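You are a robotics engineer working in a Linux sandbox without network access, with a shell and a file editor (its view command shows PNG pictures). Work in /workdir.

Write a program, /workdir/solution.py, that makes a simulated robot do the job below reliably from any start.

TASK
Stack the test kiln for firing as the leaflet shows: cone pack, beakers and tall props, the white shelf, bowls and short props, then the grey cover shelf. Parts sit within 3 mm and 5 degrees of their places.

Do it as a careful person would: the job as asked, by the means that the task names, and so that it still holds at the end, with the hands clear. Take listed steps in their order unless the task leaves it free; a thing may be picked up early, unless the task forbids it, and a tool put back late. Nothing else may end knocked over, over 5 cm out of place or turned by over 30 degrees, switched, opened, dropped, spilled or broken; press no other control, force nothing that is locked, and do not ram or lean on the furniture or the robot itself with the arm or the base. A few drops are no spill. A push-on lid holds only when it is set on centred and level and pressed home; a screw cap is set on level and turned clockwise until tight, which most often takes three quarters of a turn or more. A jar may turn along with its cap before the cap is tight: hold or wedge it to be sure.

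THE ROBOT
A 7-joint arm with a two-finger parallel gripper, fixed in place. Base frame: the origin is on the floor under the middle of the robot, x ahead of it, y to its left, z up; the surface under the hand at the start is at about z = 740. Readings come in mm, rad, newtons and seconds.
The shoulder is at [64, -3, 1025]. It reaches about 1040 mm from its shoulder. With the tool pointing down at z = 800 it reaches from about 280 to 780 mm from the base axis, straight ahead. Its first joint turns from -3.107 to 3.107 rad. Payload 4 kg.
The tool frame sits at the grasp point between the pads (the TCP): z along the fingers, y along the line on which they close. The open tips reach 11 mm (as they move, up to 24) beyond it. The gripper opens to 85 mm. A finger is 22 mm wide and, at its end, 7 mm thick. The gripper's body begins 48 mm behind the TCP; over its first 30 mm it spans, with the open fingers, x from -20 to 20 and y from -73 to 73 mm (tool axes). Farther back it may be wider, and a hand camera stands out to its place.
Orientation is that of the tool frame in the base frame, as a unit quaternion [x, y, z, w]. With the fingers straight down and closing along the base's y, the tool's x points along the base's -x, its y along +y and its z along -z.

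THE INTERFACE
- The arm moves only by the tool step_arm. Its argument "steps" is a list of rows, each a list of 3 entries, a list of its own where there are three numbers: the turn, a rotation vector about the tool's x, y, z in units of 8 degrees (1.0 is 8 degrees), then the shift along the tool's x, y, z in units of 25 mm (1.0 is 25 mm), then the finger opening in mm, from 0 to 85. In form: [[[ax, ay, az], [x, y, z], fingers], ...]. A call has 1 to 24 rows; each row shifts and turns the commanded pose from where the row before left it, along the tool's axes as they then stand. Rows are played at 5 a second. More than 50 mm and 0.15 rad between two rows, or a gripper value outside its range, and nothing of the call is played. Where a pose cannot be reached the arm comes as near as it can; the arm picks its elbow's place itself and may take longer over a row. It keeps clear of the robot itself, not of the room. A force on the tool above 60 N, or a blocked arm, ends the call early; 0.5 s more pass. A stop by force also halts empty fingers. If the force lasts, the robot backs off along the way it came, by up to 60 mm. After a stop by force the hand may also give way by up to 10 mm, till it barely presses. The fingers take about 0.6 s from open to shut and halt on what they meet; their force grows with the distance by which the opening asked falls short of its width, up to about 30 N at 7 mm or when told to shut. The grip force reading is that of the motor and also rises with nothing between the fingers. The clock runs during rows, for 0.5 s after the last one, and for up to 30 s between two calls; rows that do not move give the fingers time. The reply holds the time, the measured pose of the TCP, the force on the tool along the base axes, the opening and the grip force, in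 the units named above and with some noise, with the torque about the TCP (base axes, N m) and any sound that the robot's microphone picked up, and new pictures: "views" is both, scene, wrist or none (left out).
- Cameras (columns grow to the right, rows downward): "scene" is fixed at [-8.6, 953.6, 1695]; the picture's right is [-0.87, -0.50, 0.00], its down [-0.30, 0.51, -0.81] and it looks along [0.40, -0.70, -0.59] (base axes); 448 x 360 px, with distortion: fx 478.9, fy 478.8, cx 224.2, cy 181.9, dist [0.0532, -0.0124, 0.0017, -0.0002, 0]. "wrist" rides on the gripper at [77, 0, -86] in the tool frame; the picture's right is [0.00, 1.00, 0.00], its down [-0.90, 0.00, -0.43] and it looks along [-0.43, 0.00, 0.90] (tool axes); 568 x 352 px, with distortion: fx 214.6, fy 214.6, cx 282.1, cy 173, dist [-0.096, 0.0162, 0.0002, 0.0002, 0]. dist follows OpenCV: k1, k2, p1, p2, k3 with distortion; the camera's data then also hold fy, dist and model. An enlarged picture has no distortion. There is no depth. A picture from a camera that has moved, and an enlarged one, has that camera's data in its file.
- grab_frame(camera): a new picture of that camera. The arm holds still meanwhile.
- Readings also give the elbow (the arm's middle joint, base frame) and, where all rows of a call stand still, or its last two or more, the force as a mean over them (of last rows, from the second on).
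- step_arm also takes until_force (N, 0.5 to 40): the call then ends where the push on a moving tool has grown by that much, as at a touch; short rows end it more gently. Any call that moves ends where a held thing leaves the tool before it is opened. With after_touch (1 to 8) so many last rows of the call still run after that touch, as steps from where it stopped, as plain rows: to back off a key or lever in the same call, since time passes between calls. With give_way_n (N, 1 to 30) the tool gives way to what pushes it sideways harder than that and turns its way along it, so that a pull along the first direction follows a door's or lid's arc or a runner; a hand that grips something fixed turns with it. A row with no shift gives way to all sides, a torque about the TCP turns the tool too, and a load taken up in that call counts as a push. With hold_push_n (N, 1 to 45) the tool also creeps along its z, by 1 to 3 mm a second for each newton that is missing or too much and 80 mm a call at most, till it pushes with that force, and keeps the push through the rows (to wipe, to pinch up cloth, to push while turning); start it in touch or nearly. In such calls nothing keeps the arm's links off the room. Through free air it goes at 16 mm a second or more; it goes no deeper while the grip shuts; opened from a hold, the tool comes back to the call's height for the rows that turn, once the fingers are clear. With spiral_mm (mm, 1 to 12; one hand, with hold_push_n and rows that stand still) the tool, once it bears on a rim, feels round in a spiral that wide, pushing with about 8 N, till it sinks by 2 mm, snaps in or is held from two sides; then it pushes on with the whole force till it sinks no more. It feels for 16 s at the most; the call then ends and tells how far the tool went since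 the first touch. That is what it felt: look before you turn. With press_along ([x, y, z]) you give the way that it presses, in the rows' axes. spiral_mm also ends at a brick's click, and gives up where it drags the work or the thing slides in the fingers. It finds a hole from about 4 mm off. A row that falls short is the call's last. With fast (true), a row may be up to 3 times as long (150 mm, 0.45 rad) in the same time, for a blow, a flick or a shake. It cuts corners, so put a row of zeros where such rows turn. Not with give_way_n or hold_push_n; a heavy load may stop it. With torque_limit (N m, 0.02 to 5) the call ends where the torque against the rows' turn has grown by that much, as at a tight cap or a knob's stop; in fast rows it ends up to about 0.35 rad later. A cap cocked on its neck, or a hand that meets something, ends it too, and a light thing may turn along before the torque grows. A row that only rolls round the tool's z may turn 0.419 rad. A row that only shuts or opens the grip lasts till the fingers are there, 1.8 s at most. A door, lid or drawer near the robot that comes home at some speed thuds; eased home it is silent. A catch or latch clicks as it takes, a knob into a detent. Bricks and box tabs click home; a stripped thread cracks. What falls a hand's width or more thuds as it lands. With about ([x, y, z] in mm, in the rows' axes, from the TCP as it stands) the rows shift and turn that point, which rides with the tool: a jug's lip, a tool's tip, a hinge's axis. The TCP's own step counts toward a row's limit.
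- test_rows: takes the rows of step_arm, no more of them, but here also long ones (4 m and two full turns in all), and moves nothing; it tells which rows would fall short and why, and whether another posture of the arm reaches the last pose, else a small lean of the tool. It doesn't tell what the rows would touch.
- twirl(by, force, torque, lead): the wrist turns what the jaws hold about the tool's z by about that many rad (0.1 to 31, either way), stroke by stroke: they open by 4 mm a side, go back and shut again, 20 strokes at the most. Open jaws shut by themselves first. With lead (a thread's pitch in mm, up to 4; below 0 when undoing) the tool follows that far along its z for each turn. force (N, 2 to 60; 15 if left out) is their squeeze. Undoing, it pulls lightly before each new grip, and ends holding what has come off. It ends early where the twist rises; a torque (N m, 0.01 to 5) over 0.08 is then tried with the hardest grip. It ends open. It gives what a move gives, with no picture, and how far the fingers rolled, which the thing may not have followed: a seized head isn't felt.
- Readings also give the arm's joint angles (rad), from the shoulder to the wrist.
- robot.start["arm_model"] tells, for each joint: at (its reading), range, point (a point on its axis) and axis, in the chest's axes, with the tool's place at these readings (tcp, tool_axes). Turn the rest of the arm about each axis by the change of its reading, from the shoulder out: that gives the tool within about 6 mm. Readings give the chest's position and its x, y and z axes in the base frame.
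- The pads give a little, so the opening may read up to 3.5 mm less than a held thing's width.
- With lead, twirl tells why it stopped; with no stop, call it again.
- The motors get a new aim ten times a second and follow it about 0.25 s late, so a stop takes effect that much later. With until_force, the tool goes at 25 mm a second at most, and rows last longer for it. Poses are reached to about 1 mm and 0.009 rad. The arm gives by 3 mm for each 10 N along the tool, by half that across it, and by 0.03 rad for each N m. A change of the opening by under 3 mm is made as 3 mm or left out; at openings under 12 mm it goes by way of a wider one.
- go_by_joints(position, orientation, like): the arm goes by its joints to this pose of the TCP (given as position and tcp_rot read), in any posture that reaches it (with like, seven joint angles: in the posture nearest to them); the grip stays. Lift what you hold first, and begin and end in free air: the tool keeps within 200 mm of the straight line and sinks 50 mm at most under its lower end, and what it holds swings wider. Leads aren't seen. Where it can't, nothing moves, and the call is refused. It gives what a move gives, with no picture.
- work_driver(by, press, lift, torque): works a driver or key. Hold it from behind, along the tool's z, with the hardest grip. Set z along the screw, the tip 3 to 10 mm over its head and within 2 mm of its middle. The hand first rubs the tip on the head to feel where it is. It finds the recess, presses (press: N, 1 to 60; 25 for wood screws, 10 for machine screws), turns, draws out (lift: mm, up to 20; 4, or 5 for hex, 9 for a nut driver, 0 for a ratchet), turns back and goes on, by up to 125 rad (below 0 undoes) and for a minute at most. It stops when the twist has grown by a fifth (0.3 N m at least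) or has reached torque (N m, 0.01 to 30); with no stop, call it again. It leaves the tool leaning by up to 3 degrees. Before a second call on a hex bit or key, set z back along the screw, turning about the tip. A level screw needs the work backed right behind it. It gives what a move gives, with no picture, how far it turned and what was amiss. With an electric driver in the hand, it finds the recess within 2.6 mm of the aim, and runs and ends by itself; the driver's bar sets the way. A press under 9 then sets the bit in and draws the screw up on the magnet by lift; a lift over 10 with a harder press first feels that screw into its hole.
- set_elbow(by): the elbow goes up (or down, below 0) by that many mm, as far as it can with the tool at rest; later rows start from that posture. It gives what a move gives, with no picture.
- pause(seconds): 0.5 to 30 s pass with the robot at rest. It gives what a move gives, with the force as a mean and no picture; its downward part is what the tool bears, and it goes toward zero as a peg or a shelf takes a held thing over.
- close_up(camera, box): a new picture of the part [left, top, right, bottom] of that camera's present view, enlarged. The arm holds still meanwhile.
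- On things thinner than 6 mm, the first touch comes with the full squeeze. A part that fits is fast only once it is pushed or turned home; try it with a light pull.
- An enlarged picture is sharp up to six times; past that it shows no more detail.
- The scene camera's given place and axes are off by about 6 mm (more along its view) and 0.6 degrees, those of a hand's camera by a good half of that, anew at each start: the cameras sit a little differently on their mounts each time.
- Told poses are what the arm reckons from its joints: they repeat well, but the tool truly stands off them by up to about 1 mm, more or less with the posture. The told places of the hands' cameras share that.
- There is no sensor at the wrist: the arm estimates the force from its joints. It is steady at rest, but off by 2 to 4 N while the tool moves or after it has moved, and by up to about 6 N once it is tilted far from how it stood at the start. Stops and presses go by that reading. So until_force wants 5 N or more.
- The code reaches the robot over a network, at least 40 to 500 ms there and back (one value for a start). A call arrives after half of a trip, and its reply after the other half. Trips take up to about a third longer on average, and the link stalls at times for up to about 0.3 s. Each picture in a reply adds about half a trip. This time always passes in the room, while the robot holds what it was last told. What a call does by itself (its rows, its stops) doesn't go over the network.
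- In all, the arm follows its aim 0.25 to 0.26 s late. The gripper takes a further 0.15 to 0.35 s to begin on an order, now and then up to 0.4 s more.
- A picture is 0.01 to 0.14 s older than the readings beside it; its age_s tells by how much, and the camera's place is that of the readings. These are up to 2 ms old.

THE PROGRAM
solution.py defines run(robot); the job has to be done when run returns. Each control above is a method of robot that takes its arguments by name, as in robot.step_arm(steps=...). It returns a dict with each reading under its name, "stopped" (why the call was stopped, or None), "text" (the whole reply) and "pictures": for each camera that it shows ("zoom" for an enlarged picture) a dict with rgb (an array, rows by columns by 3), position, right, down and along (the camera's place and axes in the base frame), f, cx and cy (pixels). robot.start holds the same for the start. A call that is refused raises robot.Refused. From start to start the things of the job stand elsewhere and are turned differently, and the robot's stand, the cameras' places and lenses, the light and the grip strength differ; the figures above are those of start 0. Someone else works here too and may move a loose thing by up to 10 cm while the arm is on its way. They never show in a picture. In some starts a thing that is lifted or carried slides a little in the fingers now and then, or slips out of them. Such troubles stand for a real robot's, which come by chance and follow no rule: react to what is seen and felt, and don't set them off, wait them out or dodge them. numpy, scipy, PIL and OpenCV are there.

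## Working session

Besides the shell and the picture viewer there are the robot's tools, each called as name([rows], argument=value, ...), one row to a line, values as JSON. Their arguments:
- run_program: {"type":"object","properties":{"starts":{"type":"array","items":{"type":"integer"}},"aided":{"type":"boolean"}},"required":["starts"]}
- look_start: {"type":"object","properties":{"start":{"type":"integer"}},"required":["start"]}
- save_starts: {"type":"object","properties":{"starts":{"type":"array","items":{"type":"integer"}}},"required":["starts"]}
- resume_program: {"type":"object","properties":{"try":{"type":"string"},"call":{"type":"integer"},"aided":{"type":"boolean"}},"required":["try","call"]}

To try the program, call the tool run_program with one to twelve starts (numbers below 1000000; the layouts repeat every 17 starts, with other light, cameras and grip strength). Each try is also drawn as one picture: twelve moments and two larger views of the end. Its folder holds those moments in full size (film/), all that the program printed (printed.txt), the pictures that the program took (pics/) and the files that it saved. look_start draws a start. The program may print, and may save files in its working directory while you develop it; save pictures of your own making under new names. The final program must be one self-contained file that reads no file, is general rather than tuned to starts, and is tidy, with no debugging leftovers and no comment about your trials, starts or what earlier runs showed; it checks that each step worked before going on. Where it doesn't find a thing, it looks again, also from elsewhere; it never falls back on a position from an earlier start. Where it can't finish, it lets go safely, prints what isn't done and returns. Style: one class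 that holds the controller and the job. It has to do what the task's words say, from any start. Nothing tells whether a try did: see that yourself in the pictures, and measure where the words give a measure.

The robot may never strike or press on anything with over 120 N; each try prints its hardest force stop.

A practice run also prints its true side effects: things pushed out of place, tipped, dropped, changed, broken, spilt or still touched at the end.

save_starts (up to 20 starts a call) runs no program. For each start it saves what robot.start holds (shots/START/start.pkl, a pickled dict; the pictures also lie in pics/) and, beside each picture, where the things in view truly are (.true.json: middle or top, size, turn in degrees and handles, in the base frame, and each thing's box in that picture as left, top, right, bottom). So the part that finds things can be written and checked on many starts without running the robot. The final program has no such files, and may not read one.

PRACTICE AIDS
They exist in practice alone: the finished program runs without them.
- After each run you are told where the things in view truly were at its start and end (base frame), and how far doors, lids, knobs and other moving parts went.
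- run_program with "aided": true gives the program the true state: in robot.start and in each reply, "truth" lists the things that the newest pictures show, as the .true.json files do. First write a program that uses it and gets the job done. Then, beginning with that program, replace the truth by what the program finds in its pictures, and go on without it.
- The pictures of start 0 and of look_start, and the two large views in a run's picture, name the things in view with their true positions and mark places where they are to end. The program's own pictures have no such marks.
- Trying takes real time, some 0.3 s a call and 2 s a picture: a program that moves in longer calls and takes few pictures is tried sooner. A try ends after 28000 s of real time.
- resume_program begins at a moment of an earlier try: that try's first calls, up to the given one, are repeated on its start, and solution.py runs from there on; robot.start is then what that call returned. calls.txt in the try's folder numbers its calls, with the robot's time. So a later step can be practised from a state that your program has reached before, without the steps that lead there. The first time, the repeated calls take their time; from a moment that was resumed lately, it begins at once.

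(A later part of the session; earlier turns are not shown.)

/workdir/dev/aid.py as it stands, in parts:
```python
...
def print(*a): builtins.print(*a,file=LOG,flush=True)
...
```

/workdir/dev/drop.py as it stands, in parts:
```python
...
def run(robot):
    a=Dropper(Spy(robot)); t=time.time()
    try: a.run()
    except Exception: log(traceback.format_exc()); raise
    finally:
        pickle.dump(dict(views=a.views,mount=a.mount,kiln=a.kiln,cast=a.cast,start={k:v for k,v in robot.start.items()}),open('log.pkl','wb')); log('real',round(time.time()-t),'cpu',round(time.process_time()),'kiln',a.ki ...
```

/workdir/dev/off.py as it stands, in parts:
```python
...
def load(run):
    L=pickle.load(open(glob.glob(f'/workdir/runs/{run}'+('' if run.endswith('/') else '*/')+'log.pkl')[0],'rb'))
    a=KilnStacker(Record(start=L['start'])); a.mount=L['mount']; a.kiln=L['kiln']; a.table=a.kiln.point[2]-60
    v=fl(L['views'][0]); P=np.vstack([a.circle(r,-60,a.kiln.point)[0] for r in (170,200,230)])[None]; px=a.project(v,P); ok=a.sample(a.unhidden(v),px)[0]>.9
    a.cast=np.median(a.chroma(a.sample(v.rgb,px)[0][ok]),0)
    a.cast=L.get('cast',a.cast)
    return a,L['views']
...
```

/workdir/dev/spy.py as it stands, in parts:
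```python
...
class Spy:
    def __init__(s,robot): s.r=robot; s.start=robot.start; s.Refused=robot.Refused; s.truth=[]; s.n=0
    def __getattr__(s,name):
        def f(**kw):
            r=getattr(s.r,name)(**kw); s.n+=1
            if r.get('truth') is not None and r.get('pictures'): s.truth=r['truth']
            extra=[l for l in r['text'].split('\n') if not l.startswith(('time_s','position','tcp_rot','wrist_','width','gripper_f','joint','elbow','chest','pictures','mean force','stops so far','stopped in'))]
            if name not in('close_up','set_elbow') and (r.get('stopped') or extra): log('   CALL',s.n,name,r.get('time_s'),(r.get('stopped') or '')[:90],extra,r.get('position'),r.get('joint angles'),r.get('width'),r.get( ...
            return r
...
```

run_program(starts=[67,68,69,70,71,72,73,74,75,76,77,78])

```text
start 67: the program ran to its end; ended at 280 s after 156 calls; force stops 0; side effects: none; picture: runs/019_start67/film.png
truly, at the start (base frame, mm): tall kiln prop middle [578.0, -98.0, 777.0], turned -26.0 degrees; tall kiln prop middle [797.0, 106.0, 777.0], turned 52.0 degrees; tall kiln prop middle [534.0, 568.0, 777.0], turned -148.0 degrees; short kiln prop middle [656.0, -275.0, 765.0], turned 75.0 degrees; short kiln prop middle [413.0, 44.0, 765.0], turned 151.0 degrees; short kiln prop middle [577.0, -249.0, 765.0], turned -84.0 degrees; white kiln shelf middle [706.0, 449.0, 774.0], turned -56.0 degrees; grey cover shelf middle [743.0, -117.0, 771.0], turned -92.0 degrees; blue beaker middle [508.0, 445.0, 769.0], turned -50.0 degrees; small pink bowl middle [360.0, -38.0, 756.0], turned -2.0 degrees; green beaker middle [414.0, 228.0, 769.0], turned 2.0 degrees; small pink bowl middle [490.0, -97.0, 756.0],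 turned 139.0 degrees; yellow beaker middle [428.0, 346.0, 769.0], turned -107.0 degrees; small pink bowl middle [472.0, -202.0, 756.0], turned -107.0 degrees; cone pack middle [684.0, -377.0, 763.0], turned 71.0 degrees; shelf rest middle [743.0, -117.0, 755.0], turned -92.0 degrees
truly, at the end (base frame, mm): tall kiln prop middle [603.0, 186.0, 837.0], turned 14.0 degrees; tall kiln prop middle [716.0, 121.0, 837.0], turned 52.0 degrees; tall kiln prop middle [603.0, 54.0, 837.0], turned 152.0 degrees; short kiln prop middle [656.0, -275.0, 765.0], turned 75.0 degrees; short kiln prop middle [413.0, 44.0, 765.0], turned 151.0 degrees; short kiln prop middle [577.0, -249.0, 765.0], turned -84.0 degrees; white kiln shelf middle [706.0, 449.0, 774.0], turned -56.0 degrees; grey cover shelf middle [743.0, -117.0, 771.0], turned -92.0 degrees; blue beaker middle [577.0, 120.0, 829.0], turned -79.0 degrees; small pink bowl middle [360.0, -38.0, 756.0], turned -2.0 degrees; green beaker middle [672.0, 65.0, 829.0], turned -39.0 degrees; small pink bowl middle [490.0, -97.0, 756.0], turned 139.0 degrees; yellow beaker middle [672.0, 176.0, 829.0], turned -126.0 degrees; small pink bowl middle [472.0, -202.0, 756.0], turned -107.0 degrees; cone pack middle [640.0, 119.0, 823.0], turned -90.0 degrees
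Not finished: a move was refused (it found no way there; nothing moved). Not in place: white shelf, bowl, bowl, bowl, short prop, short prop, short prop, grey shelf.

start 68: the program ran to its end; ended at 509 s after 284 calls; force stops 0; side effects: none; picture: runs/019_start68/film.png
truly, at the start (base frame, mm): tall kiln prop middle [477.0, 63.0, 777.0], turned -116.0 degrees; tall kiln prop middle [389.0, 96.0, 777.0], turned 32.0 degrees; tall kiln prop middle [556.0, 294.0, 777.0], turned 29.0 degrees; short kiln prop middle [460.0, -246.0, 765.0], turned 52.0 degrees; short kiln prop middle [565.0, -323.0, 765.0], turned 157.0 degrees; short kiln prop middle [795.0, -144.0, 765.0], turned -11.0 degrees; white kiln shelf middle [761.0, 224.0, 774.0], turned -95.0 degrees; grey cover shelf middle [765.0, -345.0, 771.0], turned -90.0 degrees; blue beaker middle [380.0, 188.0, 769.0], turned -5.0 degrees; small pink bowl middle [534.0, -239.0, 756.0], turned 86.0 degrees; green beaker middle [436.0, -103.0, 769.0], turned 58.0 degrees; small pink bowl middle [417.0, -435.0, 756.0], turned 83.0 degrees; yellow beaker middle [618.0, 171.0, 769.0], turned 167.0 degrees; small pink bowl middle [535.0, -467.0, 756.0], turned -162.0 degrees; cone pack middle [381.0, -277.0, 763.0], turned 100.0 degrees
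truly, at the end (base frame, mm): tall kiln prop middle [602.0, -14.0, 837.0], turned 12.0 degrees; tall kiln prop middle [603.0, -146.0, 837.0], turned -21.0 degrees; short kiln prop middle [603.0, -15.0, 908.0], turned -174.0 degrees; short kiln prop middle [603.0, -146.0, 908.0], turned -2.0 degrees; white kiln shelf middle [640.0, -81.0, 878.0], turned -90.0 degrees; grey cover shelf middle [642.0, -81.0, 934.0], turned -90.0 degrees; blue beaker middle [577.0, -80.0, 829.0], turned -55.0 degrees; small pink bowl middle [675.0, -21.0, 899.0], turned 65.0 degrees; green beaker middle [673.0, -136.0, 829.0], turned 57.0 degrees; small pink bowl middle [675.0, -140.0, 899.0], turned 133.0 degrees; yellow beaker middle [672.0, -25.0, 829.0], turned 157.0 degrees; small pink bowl middle [572.0, -80.0, 899.0], turned -121.0 degrees
The kiln is stacked.

start 69: the program ran to its end; ended at 595 s after 326 calls; force stops 0; side effects: none; picture: runs/019_start69/film.png
truly, at the start (base frame, mm): tall kiln prop middle [844.0, 91.0, 777.0], turned 141.0 degrees; tall kiln prop middle [473.0, 333.0, 777.0], turned -158.0 degrees; tall kiln prop middle [601.0, 428.0, 777.0], turned 78.0 degrees; short kiln prop middle [496.0, -208.0, 765.0], turned -71.0 degrees; short kiln prop middle [652.0, -382.0, 765.0], turned -148.0 degrees; short kiln prop middle [438.0, 18.0, 765.0], turned -92.0 degrees; white kiln shelf middle [740.0, 281.0, 774.0], turned -79.0 degrees; grey cover shelf middle [763.0, -194.0, 771.0], turned -88.0 degrees; blue beaker middle [577.0, 275.0, 769.0], turned 112.0 degrees; small pink bowl middle [625.0, -134.0, 756.0], turned -98.0 degrees; green beaker middle [485.0, 123.0, 769.0], turned -20.0 degrees; small pink bowl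 middle [541.0, -146.0, 756.0], turned 3.0 degrees; yellow beaker middle [461.0, 408.0, 769.0], turned 109.0 degrees; small pink bowl middle [574.0, -350.0, 756.0], turned 83.0 degrees; cone pack middle [495.0, -264.0, 763.0], turned 19.0 degrees
truly, at the end (base frame, mm): tall kiln prop middle [602.0, 136.0, 837.0], turned -178.0 degrees; tall kiln prop middle [603.0, 4.0, 837.0], turned 37.0 degrees; short kiln prop middle [603.0, 136.0, 908.0], turned 83.0 degrees; short kiln prop middle [603.0, 4.0, 908.0], turned -145.0 degrees; white kiln shelf middle [641.0, 70.0, 878.0], turned -90.0 degrees; grey cover shelf middle [641.0, 70.0, 934.0], turned -90.0 degrees; blue beaker middle [576.0, 71.0, 829.0], turned 111.0 degrees; small pink bowl middle [676.0, 130.0, 899.0], turned -58.0 degrees; green beaker middle [672.0, 14.0, 829.0], turned -19.0 degrees; small pink bowl middle [573.0, 70.0, 899.0], turned 1.0 degrees; yellow beaker middle [673.0, 125.0, 829.0], turned 69.0 degrees; small pink bowl middle [675.0, 11.0, 899.0], turned 120.0 degrees
The kiln is stacked.

start 70: the program ran to its end; ended at 481 s after 278 calls; force stops 0; side effects: none; picture: runs/019_start70/film.png
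truly, at the start (base frame, mm): tall kiln prop middle [410.0, 295.0, 777.0], turned 157.0 degrees; tall kiln prop middle [496.0, 389.0, 777.0], turned 127.0 degrees; tall kiln prop middle [604.0, 366.0, 777.0], turned 179.0 degrees; short kiln prop middle [521.0, -34.0, 765.0], turned 110.0 degrees; short kiln prop middle [629.0, -165.0, 765.0], turned 142.0 degrees; short kiln prop middle [632.0, -304.0, 765.0], turned 162.0 degrees; white kiln shelf middle [756.0, 390.0, 774.0], turned -89.0 degrees; grey cover shelf middle [765.0, -145.0, 771.0], turned -90.0 degrees; blue beaker middle [485.0, 275.0, 769.0], turned 139.0 degrees; small pink bowl middle [805.0, 36.0, 756.0], turned -106.0 degrees; green beaker middle [598.0, 269.0, 769.0], turned -25.0 degrees; small pink bowl middle [466.0, 186.0, 756.0], turned 29.0 degrees; yellow beaker middle [363.0, 470.0, 769.0], turned 163.0 degrees; small pink bowl middle [588.0, -235.0, 756.0], turned -150.0 degrees; cone pack middle [359.0, -113.0, 763.0], turned -81.0 degrees
truly, at the end (base frame, mm): tall kiln prop middle [602.0, 54.0, 837.0], turned 86.0 degrees; tall kiln prop middle [716.0, 121.0, 837.0], turned 149.0 degrees; short kiln prop middle [717.0, 119.0, 908.0], turned 119.0 degrees; short kiln prop middle [603.0, 186.0, 908.0], turned 172.0 degrees; short kiln prop middle [603.0, 54.0, 908.0], turned -168.0 degrees; white kiln shelf middle [641.0, 120.0, 878.0], turned -90.0 degrees; grey cover shelf middle [640.0, 120.0, 934.0], turned -90.0 degrees; blue beaker middle [576.0, 120.0, 829.0], turned 119.0 degrees; small pink bowl middle [572.0, 120.0, 899.0], turned -87.0 degrees; green beaker middle [672.0, 65.0, 829.0], turned -135.0 degrees; small pink bowl middle [675.0, 179.0, 899.0], turned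 7.0 degrees; yellow beaker middle [672.0, 175.0, 829.0], turned 124.0 degrees; small pink bowl middle [675.0, 60.0, 899.0], turned -139.0 degrees
The kiln is stacked.

start 71: the program ran to its end; ended at 580 s after 274 calls; force stops 0; side effects: none; picture: runs/019_start71/film.png
truly, at the start (base frame, mm): tall kiln prop middle [802.0, -115.0, 777.0], turned 72.0 degrees; tall kiln prop middle [471.0, 150.0, 777.0], turned 129.0 degrees; tall kiln prop middle [526.0, 66.0, 777.0], turned 77.0 degrees; short kiln prop middle [433.0, -459.0, 765.0], turned -39.0 degrees; short kiln prop middle [602.0, -361.0, 765.0], turned 70.0 degrees; short kiln prop middle [414.0, -402.0, 765.0], turned -175.0 degrees; white kiln shelf middle [749.0, 35.0, 774.0], turned -97.0 degrees; grey cover shelf middle [744.0, -432.0, 771.0], turned -88.0 degrees; blue beaker middle [431.0, -140.0, 769.0], turned 69.0 degrees; small pink bowl middle [538.0, -374.0, 756.0], turned 103.0 degrees; green beaker middle [510.0, 253.0, 769.0], turned 120.0 degrees; small pink bowl middle [402.0, -260.0, 756.0], turned -92.0 degrees; yellow beaker middle [505.0, -12.0, 769.0], turned 124.0 degrees; small pink bowl middle [499.0, -468.0, 756.0], turned 117.0 degrees; cone pack middle [596.0, -647.0, 763.0], turned 169.0 degrees
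truly, at the end (base frame, mm): tall kiln prop middle [603.0, -246.0, 837.0], turned 79.0 degrees; tall kiln prop middle [603.0, -114.0, 837.0], turned 47.0 degrees; short kiln prop middle [603.0, -246.0, 908.0], turned -11.0 degrees; short kiln prop middle [603.0, -114.0, 908.0], turned -134.0 degrees; white kiln shelf middle [641.0, -180.0, 878.0], turned -90.0 degrees; grey cover shelf middle [640.0, -180.0, 934.0], turned -90.0 degrees; blue beaker middle [577.0, -180.0, 829.0], turned 69.0 degrees; small pink bowl middle [676.0, -121.0, 899.0], turned 124.0 degrees; green beaker middle [673.0, -235.0, 829.0], turned 69.0 degrees; small pink bowl middle [572.0, -179.0, 899.0], turned -73.0 degrees; yellow beaker middle [673.0, -124.0, 829.0], turned 114.0 degrees; small pink bowl middle [675.0, -239.0, 899.0], turned 126.0 degrees; cone pack middle [640.0, -181.0, 823.0], turned -90.0 degrees
The kiln is stacked.

start 72: the program ran to its end; ended at 474 s after 281 calls; force stops 0; side effects: none; picture: runs/019_start72/film.png
truly, at the start (base frame, mm): tall kiln prop middle [474.0, -114.0, 777.0], turned -95.0 degrees; tall kiln prop middle [495.0, 306.0, 777.0], turned 53.0 degrees; tall kiln prop middle [671.0, 354.0, 777.0], turned -92.0 degrees; short kiln prop middle [690.0, -474.0, 765.0], turned 4.0 degrees; short kiln prop middle [523.0, -351.0, 765.0], turned -111.0 degrees; short kiln prop middle [386.0, -213.0, 765.0], turned -142.0 degrees; white kiln shelf middle [711.0, 161.0, 774.0], turned -91.0 degrees; grey cover shelf middle [736.0, -312.0, 771.0], turned -90.0 degrees; blue beaker middle [455.0, 157.0, 769.0], turned -89.0 degrees; small pink bowl middle [530.0, 132.0, 756.0], turned -1.0 degrees; green beaker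 middle [544.0, 215.0, 769.0], turned 123.0 degrees; small pink bowl middle [595.0, -375.0, 756.0], turned 49.0 degrees; yellow beaker middle [436.0, -33.0, 769.0], turned 163.0 degrees; small pink bowl middle [637.0, -564.0, 756.0], turned 125.0 degrees; cone pack middle [550.0, -294.0, 763.0], turned -22.0 degrees; shelf rest middle [711.0, 161.0, 755.0], turned -91.0 degrees
truly, at the end (base frame, mm): tall kiln prop middle [603.0, -146.0, 837.0], turned -142.0 degrees; short kiln prop middle [604.0, -146.0, 908.0], turned 21.0 degrees; short kiln prop middle [603.0, -15.0, 908.0], turned -70.0 degrees; white kiln shelf middle [641.0, -80.0, 878.0], turned -90.0 degrees; grey cover shelf middle [642.0, -81.0, 934.0], turned -90.0 degrees; blue beaker middle [576.0, -80.0, 829.0], turned -119.0 degrees; small pink bowl middle [675.0, -21.0, 899.0], turned -32.0 degrees; green beaker middle [672.0, -135.0, 829.0], turned 73.0 degrees; small pink bowl middle [572.0, -81.0, 899.0], turned 79.0 degrees; yellow beaker middle [673.0, -24.0, 829.0], turned -176.0 degrees; small pink bowl middle [675.0, -140.0, 899.0], turned 155.0 degrees
The kiln is stacked.

start 73: the program ran to its end; ended at 647 s after 314 calls; force stops 0; side effects: none; picture: runs/019_start73/film.png
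truly, at the start (base frame, mm): tall kiln prop middle [550.0, -136.0, 777.0], turned 180.0 degrees; tall kiln prop middle [679.0, 110.0, 777.0], turned 173.0 degrees; tall kiln prop middle [537.0, 102.0, 777.0], turned -40.0 degrees; short kiln prop middle [574.0, -522.0, 765.0], turned 104.0 degrees; short kiln prop middle [836.0, -341.0, 765.0], turned -22.0 degrees; short kiln prop middle [532.0, -679.0, 765.0], turned -142.0 degrees; white kiln shelf middle [765.0, -15.0, 774.0], turned -90.0 degrees; grey cover shelf middle [765.0, -545.0, 771.0], turned -90.0 degrees; blue beaker middle [418.0, -28.0, 769.0], turned 106.0 degrees; small pink bowl middle [520.0, -460.0, 756.0], turned -4.0 degrees; green beaker middle [623.0, 19.0, 769.0], turned -126.0 degrees; small pink bowl middle [477.0, -204.0, 756.0], turned 34.0 degrees; yellow beaker middle [541.0, -57.0, 769.0], turned -85.0 degrees; small pink bowl middle [349.0, -337.0, 756.0], turned 101.0 degrees; cone pack middle [353.0, -477.0, 763.0], turned 109.0 degrees
truly, at the end (base frame, mm): tall kiln prop middle [603.0, -214.0, 837.0], turned 143.0 degrees; tall kiln prop middle [603.0, -345.0, 837.0], turned -79.0 degrees; short kiln prop middle [604.0, -347.0, 908.0], turned -54.0 degrees; short kiln prop middle [603.0, -215.0, 908.0], turned -101.0 degrees; white kiln shelf middle [641.0, -280.0, 878.0], turned -90.0 degrees; grey cover shelf middle [641.0, -281.0, 934.0], turned -90.0 degrees; blue beaker middle [577.0, -280.0, 829.0], turned 76.0 degrees; small pink bowl middle [572.0, -282.0, 899.0], turned 6.0 degrees; green beaker middle [673.0, -336.0, 829.0], turned -156.0 degrees; small pink bowl middle [675.0, -221.0, 899.0], turned 4.0 degrees; yellow beaker middle [673.0, -225.0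, 829.0], turned -55.0 degrees; small pink bowl middle [676.0, -340.0, 899.0], turned 119.0 degrees; cone pack middle [640.0, -279.0, 823.0], turned -90.0 degrees
The kiln is stacked.

start 74: the program ran to its end; ended at 101 s after 49 calls; force stops 0; side effects: none; picture: runs/019_start74/film.png
truly, at the start (base frame, mm): tall kiln prop middle [824.0, 202.0, 777.0], turned -91.0 degrees; tall kiln prop middle [843.0, 136.0, 777.0], turned 107.0 degrees; tall kiln prop middle [639.0, 295.0, 777.0], turned -86.0 degrees; short kiln prop middle [455.0, -76.0, 765.0], turned -113.0 degrees; short kiln prop middle [669.0, -349.0, 765.0], turned -164.0 degrees; short kiln prop middle [507.0, -83.0, 765.0], turned 145.0 degrees; white kiln shelf middle [765.0, 335.0, 774.0], turned -90.0 degrees; grey cover shelf middle [722.0, -175.0, 771.0], turned -106.0 degrees; blue beaker middle [593.0, 377.0, 769.0], turned -175.0 degrees; small pink bowl middle [346.0, 15.0, 756.0], turned -20.0 degrees; green beaker middle [464.0, 99.0, 769.0], turned 87.0 degrees; small pink bowl middle [523.0, -391.0, 756.0], turned 49.0 degrees; yellow beaker middle [449.0, 253.0, 769.0], turned 8.0 degrees; small pink bowl middle [476.0, -152.0, 756.0], turned -4.0 degrees; cone pack middle [567.0, -231.0, 763.0], turned 29.0 degrees
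truly, at the end (base frame, mm): tall kiln prop middle [824.0, 202.0, 777.0], turned -91.0 degrees; tall kiln prop middle [843.0, 136.0, 777.0], turned 107.0 degrees; tall kiln prop middle [639.0, 295.0, 777.0], turned -86.0 degrees; short kiln prop middle [455.0, -76.0, 765.0], turned -113.0 degrees; short kiln prop middle [669.0, -349.0, 765.0], turned -164.0 degrees; short kiln prop middle [507.0, -83.0, 765.0], turned 145.0 degrees; white kiln shelf middle [765.0, 335.0, 774.0], turned -90.0 degrees; grey cover shelf middle [722.0, -175.0, 771.0], turned -106.0 degrees; blue beaker middle [593.0, 377.0, 769.0], turned -175.0 degrees; small pink bowl middle [346.0, 15.0, 756.0], turned -20.0 degrees; green beaker middle [464.0, 99.0, 769.0], turned 87.0 degrees; small pink bowl middle [523.0, -391.0, 756.0], turned 49.0 degrees; yellow beaker middle [449.0, 253.0, 769.0], turned 8.0 degrees; small pink bowl middle [476.0, -152.0, 756.0], turned -4.0 degrees; cone pack middle [567.0, -231.0, 763.0], turned 29.0 degrees
Not finished: not found: blue beaker. Not in place: cone pack, blue beaker, yellow beaker, green beaker, tall prop, tall prop, tall prop, white shelf, bowl, bowl, bowl, short prop, short prop, short prop, grey shelf.

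start 75: the program ran to its end; ended at 552 s after 311 calls; force stops 0; side effects: none; picture: runs/019_start75/film.png
truly, at the start (base frame, mm): tall kiln prop middle [624.0, -8.0, 777.0], turned 59.0 degrees; tall kiln prop middle [578.0, 49.0, 777.0], turned 129.0 degrees; tall kiln prop middle [809.0, -202.0, 777.0], turned 174.0 degrees; short kiln prop middle [506.0, -471.0, 765.0], turned -117.0 degrees; short kiln prop middle [674.0, -625.0, 765.0], turned -36.0 degrees; short kiln prop middle [504.0, -579.0, 765.0], turned -23.0 degrees; white kiln shelf middle [765.0, 85.0, 774.0], turned -90.0 degrees; grey cover shelf middle [734.0, -456.0, 771.0], turned -98.0 degrees; blue beaker middle [450.0, 48.0, 769.0], turned -28.0 degrees; small pink bowl middle [436.0, -175.0, 756.0], turned 166.0 degrees; green beaker middle [522.0, -24.0, 769.0], turned -169.0 degrees; small pink bowl middle [525.0, -345.0, 756.0], turned -7.0 degrees; yellow beaker middle [426.0, 163.0, 769.0], turned 12.0 degrees; small pink bowl middle [440.0, -449.0, 756.0], turned -114.0 degrees; cone pack middle [601.0, -322.0, 763.0], turned 179.0 degrees
truly, at the end (base frame, mm): tall kiln prop middle [602.0, -114.0, 837.0], turned 89.0 degrees; tall kiln prop middle [603.0, -246.0, 837.0], turned 89.0 degrees; short kiln prop middle [601.0, -247.0, 908.0], turned -6.0 degrees; short kiln prop middle [602.0, -115.0, 908.0], turned 17.0 degrees; white kiln shelf middle [640.0, -181.0, 878.0], turned -90.0 degrees; grey cover shelf middle [640.0, -182.0, 934.0], turned -90.0 degrees; blue beaker middle [577.0, -180.0, 829.0], turned -57.0 degrees; small pink bowl middle [571.0, -180.0, 899.0], turned -173.0 degrees; green beaker middle [672.0, -236.0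, 829.0], turned 167.0 degrees; small pink bowl middle [674.0, -122.0, 899.0], turned 62.0 degrees; yellow beaker middle [673.0, -125.0, 829.0], turned 2.0 degrees; small pink bowl middle [673.0, -241.0, 899.0], turned -96.0 degrees; cone pack middle [639.0, -180.0, 823.0], turned -90.0 degrees
The kiln is stacked.

start 76: the program ran to its end; ended at 555 s after 285 calls; force stops 0; side effects: none; picture: runs/019_start76/film.png
truly, at the start (base frame, mm): tall kiln prop middle [597.0, 220.0, 777.0], turned -171.0 degrees; tall kiln prop middle [476.0, -204.0, 777.0], turned -96.0 degrees; tall kiln prop middle [481.0, 102.0, 777.0], turned -7.0 degrees; short kiln prop middle [456.0, -47.0, 765.0], turned -165.0 degrees; short kiln prop middle [358.0, -337.0, 765.0], turned 170.0 degrees; short kiln prop middle [620.0, -389.0, 765.0], turned 123.0 degrees; white kiln shelf middle [740.0, 63.0, 774.0], turned -68.0 degrees; grey cover shelf middle [761.0, -425.0, 771.0], turned -92.0 degrees; blue beaker middle [402.0, 23.0, 769.0], turned 108.0 degrees; small pink bowl middle [561.0, -422.0, 756.0], turned 89.0 degrees; green beaker middle [478.0, 31.0, 769.0], turned 2.0 degrees; small pink bowl middle [640.0, -653.0, 756.0], turned 169.0 degrees; yellow beaker middle [499.0, 221.0, 769.0], turned 8.0 degrees; small pink bowl middle [545.0, -563.0, 756.0], turned -147.0 degrees; cone pack middle [474.0, -314.0, 763.0], turned -19.0 degrees
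truly, at the end (base frame, mm): tall kiln prop middle [603.0, -246.0, 837.0], turned 139.0 degrees; tall kiln prop middle [717.0, -179.0, 837.0], turned -96.0 degrees; tall kiln prop middle [603.0, -114.0, 837.0], turned -37.0 degrees; short kiln prop middle [603.0, -115.0, 908.0], turned -165.0 degrees; short kiln prop middle [604.0, -246.0, 908.0], turned -162.0 degrees; white kiln shelf middle [641.0, -180.0, 878.0], turned -90.0 degrees; grey cover shelf middle [641.0, -181.0, 934.0], turned -89.0 degrees; blue beaker middle [576.0, -180.0, 829.0], turned 68.0 degrees; small pink bowl middle [675.0, -120.0, 899.0], turned 99.0 degrees; green beaker middle [673.0, -236.0, 829.0], turned -56.0 degrees; small pink bowl middle [675.0, -240.0, 899.0], turned -164.0 degrees; yellow beaker middle [672.0, -124.0, 829.0], turned -12.0 degrees; small pink bowl middle [573.0, -180.0, 899.0], turned -118.0 degrees; cone pack middle [639.0, -180.0, 823.0], turned -89.0 degrees
The kiln is stacked.

start 77: the program ran to its end; ended at 523 s after 308 calls; force stops 0; side effects: none; picture: runs/019_start77/film.png
truly, at the start (base frame, mm): tall kiln prop middle [705.0, 453.0, 777.0], turned 163.0 degrees; tall kiln prop middle [508.0, 357.0, 777.0], turned 43.0 degrees; tall kiln prop middle [458.0, 305.0, 777.0], turned -167.0 degrees; short kiln prop middle [478.0, 14.0, 765.0], turned 54.0 degrees; short kiln prop middle [555.0, -334.0, 765.0], turned 134.0 degrees; short kiln prop middle [444.0, -358.0, 765.0], turned -57.0 degrees; white kiln shelf middle [710.0, 254.0, 774.0], turned -108.0 degrees; grey cover shelf middle [760.0, -253.0, 771.0], turned -95.0 degrees; blue beaker middle [439.0, -82.0, 769.0], turned -65.0 degrees; small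 pink bowl middle [396.0, -187.0, 756.0], turned 137.0 degrees; green beaker middle [540.0, 261.0, 769.0], turned 93.0 degrees; small pink bowl middle [649.0, -452.0, 756.0], turned 173.0 degrees; yellow beaker middle [450.0, 209.0, 769.0], turned 134.0 degrees; small pink bowl middle [558.0, -168.0, 756.0], turned 127.0 degrees; cone pack middle [619.0, -285.0, 763.0], turned 70.0 degrees
truly, at the end (base frame, mm): tall kiln prop middle [603.0, -46.0, 837.0], turned 124.0 degrees; tall kiln prop middle [602.0, 86.0, 837.0], turned 22.0 degrees; short kiln prop middle [604.0, 86.0, 908.0], turned 76.0 degrees; short kiln prop middle [602.0, -45.0, 908.0], turned -17.0 degrees; white kiln shelf middle [641.0, 20.0, 878.0], turned -90.0 degrees; grey cover shelf middle [641.0, 20.0, 934.0], turned -91.0 degrees; blue beaker middle [576.0, 21.0, 829.0], turned -55.0 degrees; small pink bowl middle [573.0, 21.0, 899.0], turned 167.0 degrees; green beaker middle [673.0, -35.0, 829.0], turned 54.0 degrees; small pink bowl middle [674.0, -40.0, 899.0], turned -128.0 degrees; yellow beaker middle [672.0, 76.0, 829.0], turned 114.0 degrees; small pink bowl middle [675.0, 79.0, 899.0], turned 115.0 degrees
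The kiln is stacked.

start 78: the program ran to its end; ended at 455 s after 274 calls; force stops 0; side effects: none; picture: runs/019_start78/film.png
truly, at the start (base frame, mm): tall kiln prop middle [589.0, 155.0, 777.0], turned 160.0 degrees; tall kiln prop middle [792.0, -214.0, 777.0], turned 33.0 degrees; tall kiln prop middle [587.0, -96.0, 777.0], turned -35.0 degrees; short kiln prop middle [497.0, -129.0, 765.0], turned -18.0 degrees; short kiln prop middle [664.0, -678.0, 765.0], turned 83.0 degrees; short kiln prop middle [348.0, -649.0, 765.0], turned 64.0 degrees; white kiln shelf middle [746.0, 42.0, 774.0], turned -97.0 degrees; grey cover shelf middle [712.0, -513.0, 771.0], turned -71.0 degrees; blue beaker middle [560.0, 12.0, 769.0], turned -109.0 degrees; small pink bowl middle [422.0, -360.0, 756.0], turned -101.0 degrees; green beaker middle [420.0, -64.0, 769.0], turned -59.0 degrees; small pink bowl middle [532.0, -490.0, 756.0], turned 2.0 degrees; yellow beaker middle [478.0, 74.0, 769.0], turned -66.0 degrees; small pink bowl middle [501.0, -412.0, 756.0], turned 97.0 degrees; cone pack middle [492.0, -562.0, 763.0], turned 67.0 degrees
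truly, at the end (base frame, mm): tall kiln prop middle [603.0, -346.0, 837.0], turned 111.0 degrees; tall kiln prop middle [602.0, -214.0, 837.0], turned -46.0 degrees; short kiln prop middle [602.0, -215.0, 908.0], turned 93.0 degrees; short kiln prop middle [603.0, -346.0, 908.0], turned 104.0 degrees; white kiln shelf middle [641.0, -280.0, 878.0], turned -89.0 degrees; grey cover shelf middle [641.0, -279.0, 934.0], turned -90.0 degrees; blue beaker middle [576.0, -280.0, 829.0], turned -138.0 degrees; small pink bowl middle [572.0, -281.0, 899.0], turned -92.0 degrees; green beaker middle [672.0, -335.0, 829.0], turned -78.0 degrees; small pink bowl middle [675.0, -339.0, 899.0], turned 21.0 degrees; yellow beaker middle [673.0, -224.0, 829.0], turned -65.0 degrees; small pink bowl middle [674.0, -220.0, 899.0], turned 66.0 degrees; cone pack middle [640.0, -279.0, 823.0], turned -90.0 degrees
The kiln is stacked.
```

View /workdir/runs/019_start67/film.png

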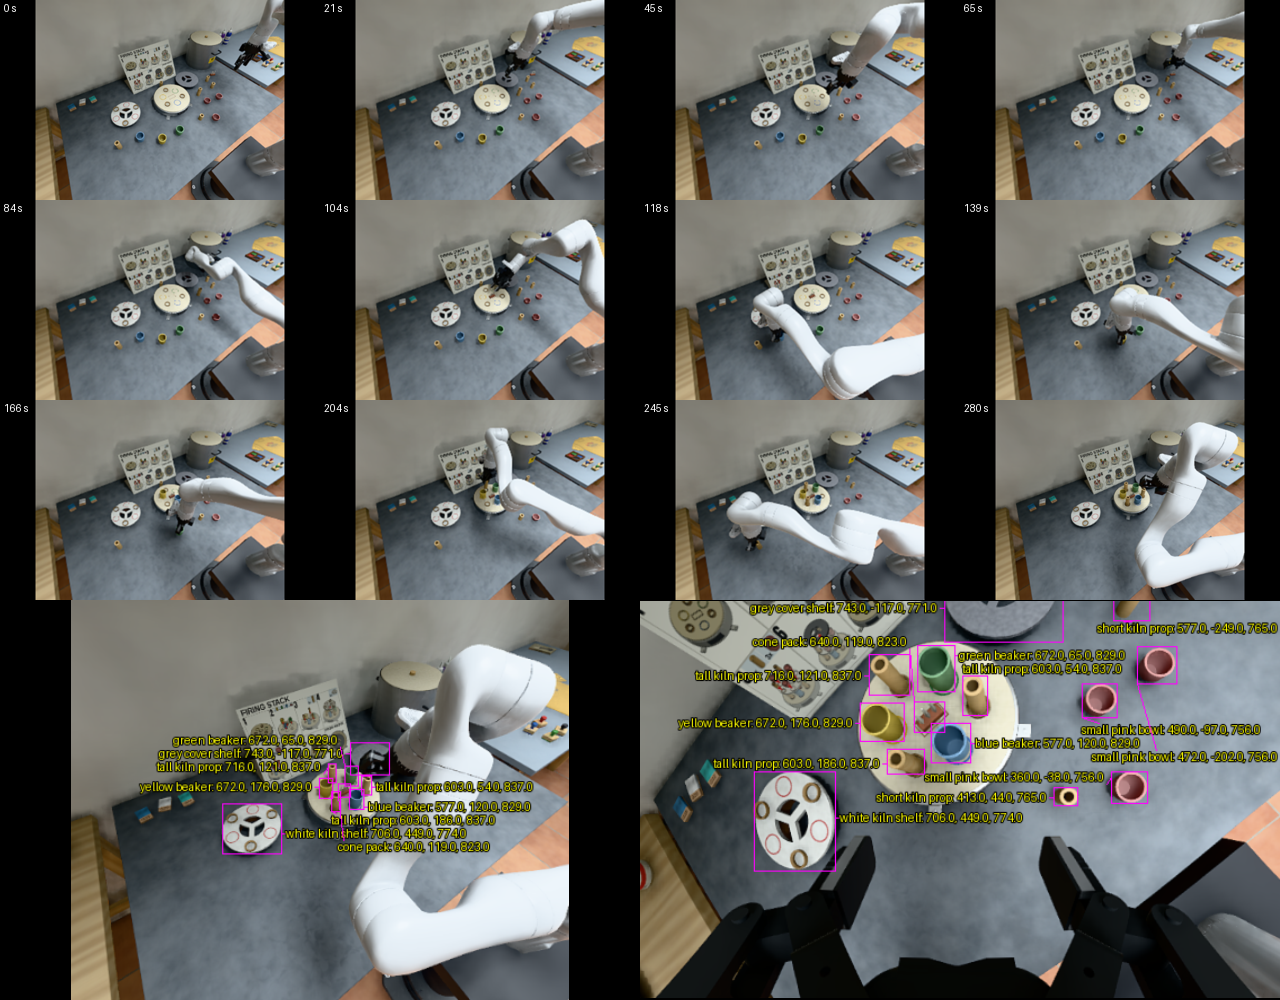

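```bash
cd /workdir; tail -22 runs/019_start67/calls.txt | cut -c1-250; ls runs/019_start74/pics | head -60; tail -3 runs/019_start74/calls.txt
```

```text
134 246.1 s step_arm
135 246.3 s close_up
136 246.6 s close_up
137 249.6 s step_arm
138 251.7 s step_arm
139 253.6 s step_arm
140 259.1 s step_arm
141 260.4 s step_arm
142 260.5 s close_up
143 261.0 s close_up
144 263.6 s step_arm
145 265.5 s step_arm
146 267.8 s step_arm
147 268.0 s close_up
148 269.8 s set_elbow
149 272.5 s step_arm
150 272.6 s close_up
151 274.1 s set_elbow
152 276.8 s step_arm
153 277.8 s set_elbow
154 278.7 s step_arm
155 280.0 s step_arm
000_scene.json
000_scene.png
000_wrist.json
000_wrist.png
005_zoom.json
005_zoom.png
007_zoom.json
007_zoom.png
010_zoom.json
010_zoom.png
012_zoom.json
012_zoom.png
015_zoom.json
015_zoom.png
017_zoom.json
017_zoom.png
020_zoom.json
020_zoom.png
022_zoom.json
022_zoom.png
025_zoom.json
025_zoom.png
027_zoom.json
027_zoom.png
030_zoom.json
030_zoom.png
032_zoom.json
032_zoom.png
035_zoom.json
035_zoom.png
037_zoom.json
037_zoom.png
040_zoom.json
040_zoom.png
042_zoom.json
042_zoom.png
045_zoom.json
045_zoom.png
047_zoom.json
047_zoom.png
051_zoom.json
051_zoom.png
053_zoom.json
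053_zoom.png
056_zoom.json
056_zoom.png
058_zoom.json
058_zoom.png
47 87.2 s close_up
48 97.6 s step_arm
49 100.6 s go_by_joints
```

```bash
cd /workdir; cp solution.py clean_019.py; python3 - <<'E'
s=open('dev/spy.py').read()
s=s.replace("r=getattr(s.r,name)(**kw); s.n+=1","r=getattr(s.r,name)(**kw); s.n+=1; s.trace.append((s.n,name,r.get('time_s'),r.get('position'),r.get('tcp_rot'),r.get('joint angles'),r.get('elbow'),r.get('stopped'),kw))")
s=s.replace("s.truth=[]; s.n=0","s.truth=[]; s.n=0; s.trace=[]")
s=s.replace("dict(views=a.views,","dict(trace=a.robot.trace,views=a.views,")
open('dev/spy.py','w').write(s)
s=open('dev/drop.py').read()
s=s.replace("dict(views=a.views,","dict(trace=a.robot.trace,views=a.views,")
open('dev/drop.py','w').write(s)
E
cat dev/all.py dev/spy.py > solution.py
```

```text
(no output)
```

run_program(starts=[67,74], aided=true)

```text
start 67: the program ran to its end; ended at 299 s after 169 calls; force stops 0; side effects: none; picture: runs/020_start67/film.png
truly, at the start (base frame, mm): tall kiln prop middle [578.0, -98.0, 777.0], turned -26.0 degrees; tall kiln prop middle [797.0, 106.0, 777.0], turned 52.0 degrees; tall kiln prop middle [534.0, 568.0, 777.0], turned -148.0 degrees; short kiln prop middle [656.0, -275.0, 765.0], turned 75.0 degrees; short kiln prop middle [413.0, 44.0, 765.0], turned 151.0 degrees; short kiln prop middle [577.0, -249.0, 765.0], turned -84.0 degrees; white kiln shelf middle [706.0, 449.0, 774.0], turned -56.0 degrees; grey cover shelf middle [743.0, -117.0, 771.0], turned -92.0 degrees; blue beaker middle [508.0, 445.0, 769.0], turned -50.0 degrees; small pink bowl middle [360.0, -38.0, 756.0], turned -2.0 degrees; green beaker middle [414.0, 228.0, 769.0], turned 2.0 degrees; small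 pink bowl middle [490.0, -97.0, 756.0], turned 139.0 degrees; yellow beaker middle [428.0, 346.0, 769.0], turned -107.0 degrees; small pink bowl middle [472.0, -202.0, 756.0], turned -107.0 degrees; cone pack middle [684.0, -377.0, 763.0], turned 71.0 degrees; shelf rest middle [743.0, -117.0, 755.0], turned -92.0 degrees
truly, at the end (base frame, mm): tall kiln prop middle [603.0, 186.0, 837.0], turned 13.0 degrees; tall kiln prop middle [716.0, 120.0, 837.0], turned 51.0 degrees; tall kiln prop middle [602.0, 54.0, 837.0], turned 152.0 degrees; short kiln prop middle [656.0, -275.0, 765.0], turned 75.0 degrees; short kiln prop middle [413.0, 44.0, 765.0], turned 151.0 degrees; short kiln prop middle [577.0, -249.0, 765.0], turned -84.0 degrees; white kiln shelf middle [706.0, 449.0, 774.0], turned -56.0 degrees; grey cover shelf middle [743.0, -117.0, 771.0], turned -92.0 degrees; blue beaker middle [576.0, 120.0, 829.0], turned -80.0 degrees; small pink bowl middle [360.0, -38.0, 756.0], turned -2.0 degrees; green beaker middle [672.0, 64.0, 829.0], turned -39.0 degrees; small pink bowl middle [490.0, -97.0, 756.0], turned 139.0 degrees; yellow beaker middle [673.0, 175.0, 829.0], turned -120.0 degrees; small pink bowl middle [472.0, -202.0, 756.0], turned -107.0 degrees; cone pack middle [639.0, 119.0, 823.0], turned -90.0 degrees
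Not finished: a move was refused (it found no way there; nothing moved). Not in place: white shelf, bowl, bowl, bowl, short prop, short prop, short prop, grey shelf.

start 74: the program ran to its end; ended at 438 s after 269 calls; force stops 0; side effects: none; picture: runs/020_start74/film.png
truly, at the start (base frame, mm): tall kiln prop middle [824.0, 202.0, 777.0], turned -91.0 degrees; tall kiln prop middle [843.0, 136.0, 777.0], turned 107.0 degrees; tall kiln prop middle [639.0, 295.0, 777.0], turned -86.0 degrees; short kiln prop middle [455.0, -76.0, 765.0], turned -113.0 degrees; short kiln prop middle [669.0, -349.0, 765.0], turned -164.0 degrees; short kiln prop middle [507.0, -83.0, 765.0], turned 145.0 degrees; white kiln shelf middle [765.0, 335.0, 774.0], turned -90.0 degrees; grey cover shelf middle [722.0, -175.0, 771.0], turned -106.0 degrees; blue beaker middle [593.0, 377.0, 769.0], turned -175.0 degrees; small pink bowl middle [346.0, 15.0, 756.0], turned -20.0 degrees; green beaker middle [464.0, 99.0, 769.0], turned 87.0 degrees; small pink bowl middle [523.0, -391.0, 756.0], turned 49.0 degrees; yellow beaker middle [449.0, 253.0, 769.0], turned 8.0 degrees; small pink bowl middle [476.0, -152.0, 756.0], turned -4.0 degrees; cone pack middle [567.0, -231.0, 763.0], turned 29.0 degrees
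truly, at the end (base frame, mm): tall kiln prop middle [602.0, 5.0, 837.0], turned -121.0 degrees; short kiln prop middle [603.0, 135.0, 908.0], turned -93.0 degrees; short kiln prop middle [604.0, 4.0, 908.0], turned -143.0 degrees; white kiln shelf middle [641.0, 70.0, 878.0], turned -90.0 degrees; grey cover shelf middle [642.0, 71.0, 934.0], turned -90.0 degrees; blue beaker middle [576.0, 71.0, 829.0], turned 165.0 degrees; small pink bowl middle [573.0, 69.0, 899.0], turned 0.0 degrees; green beaker middle [673.0, 14.0, 829.0], turned 66.0 degrees; small pink bowl middle [676.0, 10.0, 899.0], turned 99.0 degrees; yellow beaker middle [673.0, 126.0, 829.0], turned -2.0 degrees; small pink bowl middle [676.0, 129.0, 899.0], turned 44.0 degrees
The kiln is stacked.
```

```bash
cd /workdir; cat > dev/tj.py <<'E'
import pickle,sys,glob,numpy as np
from types import SimpleNamespace as Record
from scipy.spatial.transform import Rotation
np.set_printoptions(precision=2,suppress=True,linewidth=200)
L=pickle.load(open(glob.glob(f'/workdir/runs/{sys.argv[1]}*/log.pkl')[0],'rb'))
for n,name,t,p,q,j,e,st,kw in L['trace']:
    if int(sys.argv[2])<=n<=int(sys.argv[3]) and name!='close_up':
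        R=Rotation.from_quat(q).as_matrix(); ang=np.degrees([np.arctan2(R[0,1],-R[1,1]),np.arcsin(-R[2,1]),np.arctan2(R[2,0],-R[2,2])]).round()
        print(n,name[:9],len(kw.get('steps',[])),np.round(p),ang,np.array(j),'elbow',np.round(e),(st or '')[:100])
E
python3 dev/tj.py 020_start67 112 170; grep CALL runs/020_start67/log.txt | cut -c1-400
```

```text
113 set_elbow 0 [670.  64. 898.] [-10.  -0.  -0.] [ 0.45  0.94  0.85  1.06  2.48 -1.4  -3.05] elbow [ 373.  143. 1268.] 
114 step_arm 8 [795. 106. 846.] [ 0.  0. 10.] [ 0.4   1.22  1.01  0.65  2.2  -1.37 -3.  ] elbow [ 429.  146. 1165.] 
115 step_arm 3 [795. 106. 846.] [ 0.  0. 10.] [ 0.4   1.22  1.01  0.65  2.2  -1.37 -3.  ] elbow [ 429.  146. 1165.] 
118 step_arm 11 [794. 106. 809.] [ 0. -0. 10.] [ 0.41  1.26  1.    0.7   2.18 -1.3  -2.97] elbow [ 431.  154. 1150.] 
119 step_arm 3 [794. 106. 810.] [ 0.  0. 10.] [ 0.41  1.25  1.    0.7   2.18 -1.3  -2.97] elbow [ 431.  153. 1150.] 
120 step_arm 3 [794. 106. 810.] [ 0. -0. 10.] [ 0.41  1.25  1.    0.7   2.18 -1.3  -2.97] elbow [ 431.  153. 1150.] 
121 step_arm 6 [795. 106. 830.] [ 0.  0. 10.] [ 0.41  1.24  1.01  0.68  2.19 -1.34 -2.98] elbow [ 430.  150. 1158.] 
122 set_elbow 0 [794. 106. 830.] [ 0.  0. 10.] [ 0.4   1.23  0.99  0.68  2.2  -1.33 -2.99] elbow [ 430.  149. 1159.] 
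123 step_arm 11 [714. 120. 900.] [ 0. -0. 10.] [ 0.69  1.26  1.64  1.07  1.75 -1.62 -2.73] elbow [ 379.  246. 1147.] 
126 step_arm 9 [714. 120. 871.] [ 0. -0. 10.] [ 0.7   1.31  1.64  1.11  1.71 -1.59 -2.7 ] elbow [ 380.  253. 1128.] 
127 step_arm 3 [714. 120. 871.] [ 0. -0. 10.] [ 0.7   1.31  1.64  1.11  1.71 -1.59 -2.7 ] elbow [ 380.  253. 1128.] 
128 step_arm 7 [713. 120. 918.] [ 0. -0. 10.] [ 0.68  1.24  1.65  1.05  1.76 -1.65 -2.74] elbow [ 378.  242. 1157.] 
130 set_elbow 0 [713. 120. 918.] [-0. -0. 10.] [ 0.48  0.88  0.67  1.04  2.61 -1.2  -3.04] elbow [ 353.  146. 1289.] 
131 step_arm 11 [576. -99. 844.] [-10.  -0.   0.] [ 0.29  0.84  0.86  1.53  2.45 -1.09 -2.59] elbow [ 366.   84. 1301.] 
132 step_arm 3 [576. -98. 845.] [-10.  -0.   0.] [ 0.29  0.84  0.86  1.53  2.45 -1.09 -2.59] elbow [ 366.   84. 1302.] 
135 step_arm 10 [577. -98. 810.] [-10.  -0.  -0.] [ 0.28  0.9   0.83  1.55  2.41 -1.04 -2.56] elbow [ 381.   83. 1284.] 
136 step_arm 3 [577. -98. 810.] [-10.  -0.  -0.] [ 0.28  0.9   0.83  1.55  2.41 -1.04 -2.56] elbow [ 381.   83. 1284.] 
137 step_arm 6 [577. -98. 830.] [-10.  -0.  -0.] [ 0.29  0.87  0.85  1.53  2.43 -1.08 -2.57] elbow [ 373.   84. 1293.] 
138 set_elbow 0 [577. -98. 830.] [-10.   0.  -0.] [ 0.01  0.75  0.34  1.52  2.85 -0.92 -2.9 ] elbow [ 348.   -4. 1332.] 
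139 step_arm 18 [600. 186. 899.] [30. -0. -0.] [ 0.7   0.83  0.75  1.26  2.59 -1.26 -2.56] elbow [ 302.  197. 1307.] 
142 step_arm 9 [602. 185. 870.] [30. -0. -0.] [ 0.7   0.86  0.74  1.29  2.56 -1.21 -2.55] elbow [ 311.  202. 1295.] 
143 step_arm 3 [602. 185. 871.] [30. -0. -0.] [ 0.7   0.86  0.74  1.29  2.56 -1.21 -2.55] elbow [ 311.  202. 1295.] 
144 step_arm 7 [601. 185. 917.] [30. -0. -0.] [ 0.7   0.81  0.76  1.23  2.61 -1.31 -2.58] elbow [ 300.  192. 1312.] 
146 step_arm 14 [531. 566. 846.] [50.  0. 10.] [ 1.08  1.15  0.71  0.7   2.45 -1.27 -2.89] elbow [ 249.  335. 1195.] 
147 step_arm 3 [531. 566. 846.] [50. -0. 10.] [ 1.07  1.15  0.71  0.7   2.45 -1.27 -2.9 ] elbow [ 249.  335. 1195.] 
150 step_arm 11 [532. 566. 809.] [50. -0. 10.] [ 1.08  1.18  0.71  0.74  2.43 -1.2  -2.87] elbow [ 249.  342. 1180.] 
151 step_arm 3 [532. 566. 810.] [50.  0. 10.] [ 1.08  1.18  0.71  0.74  2.43 -1.2  -2.87] elbow [ 249.  342. 1180.] 
152 step_arm 6 [532. 566. 830.] [50. -0. 10.] [ 1.08  1.16  0.72  0.72  2.44 -1.24 -2.88] elbow [ 249.  339. 1188.] 
153 step_arm 24 [599.  54. 916.] [-10.  -0.  10.] [ 0.77  0.77  1.13  1.58  2.36 -1.09 -2.81] elbow [ 281.  200. 1322.] 
154 step_arm 3 [600.  54. 899.] [-10.   0.  10.] [ 0.75  0.79  1.1   1.61  2.33 -1.06 -2.78] elbow [ 288.  200. 1316.] 
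157 step_arm 9 [600.  54. 870.] [-10.   0.  10.] [ 0.74  0.83  1.07  1.64  2.28 -1.   -2.75] elbow [ 299.  205. 1304.] 
158 step_arm 3 [600.  54. 870.] [-10.   0.  10.] [ 0.74  0.83  1.07  1.64  2.29 -1.   -2.75] elbow [ 299.  205. 1304.] 
159 step_arm 8 [600.  55. 919.] [-10.   0.  10.] [ 0.76  0.76  1.12  1.57  2.37 -1.1  -2.82] elbow [ 281.  197. 1324.] 
161 set_elbow 0 [600.  55. 919.] [-10.   0.  10.] [ 0.61  0.64  0.79  1.57  2.63 -0.97 -3.02] elbow [ 274.  140. 1359.] 
162 step_arm 10 [542. 308. 994.] [ 12. -20.  14.] [ 1.39  1.05  1.57  1.25  2.38 -1.45 -2.99] elbow [ 138.  359. 1230.] 
164 set_elbow 0 [542. 309. 994.] [ 12. -20.  14.] [ 1.38  0.98  1.45  1.24  2.49 -1.39 -3.05] elbow [ 137.  345. 1254.] 
165 step_arm 15 [473. 160. 986.] [-41.  10.  25.] [ 1.19  1.56  2.55  1.96  1.78 -2.05 -3.06] elbow [ 234.  383. 1027.] 
166 set_elbow 0 [473. 160. 986.] [-41.  10.  24.] [ 1.19  1.55  2.55  1.96  1.78 -2.05 -3.06] elbow [ 234.  383. 1028.] 
167 step_arm 6 [471. 156. 986.] [-41.  11.  25.] [ 1.19  1.56  2.55  1.98  1.78 -2.04 -3.06] elbow [ 234.  384. 1027.] 
168 step_arm 7 [ 470.  154. 1054.] [-41.  10.  25.] [ 1.19  1.4   2.58  1.84  1.87 -2.05 -3.06] elbow [ 231.  378. 1094.] 
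   CALL 165 step_arm 295.1  ['out of reach, approached as far as the arm can: row 10 (row 10: joint 6, 7 at its end (1 is at the shoulder); short by 7.0 mm and 0.07 rad)'] [472.8, 159.8, 985.8] [1.185, 1.559, 2.55, 1.958, 1.778, -2.049, -3.063] 85.2 [0.5, -0.2, -1.5]
   CALL 167 step_arm 297.0  ['out of reach, approached as far as the arm can: row 1 (row 1: joint 6, 7 at its end (1 is at the shoulder); short by 4.0 mm and 0.035 rad)'] [470.6, 155.6, 986.2] [1.187, 1.557, 2.553, 1.977, 1.785, -2.04, -3.061] 85.2 [-0.1, -0.4, -2.0]
   CALL 168 step_arm 298.3  ['out of reach, approached as far as the arm can: row 3 (row 3: joint 6, 7 at its end (1 is at the shoulder); short by 29.0 mm and 0.0 rad)'] [469.8, 153.6, 1053.8] [1.187, 1.398, 2.585, 1.836, 1.871, -2.046, -3.065] 85.2 [-1.2, -0.7, -1.3]
```

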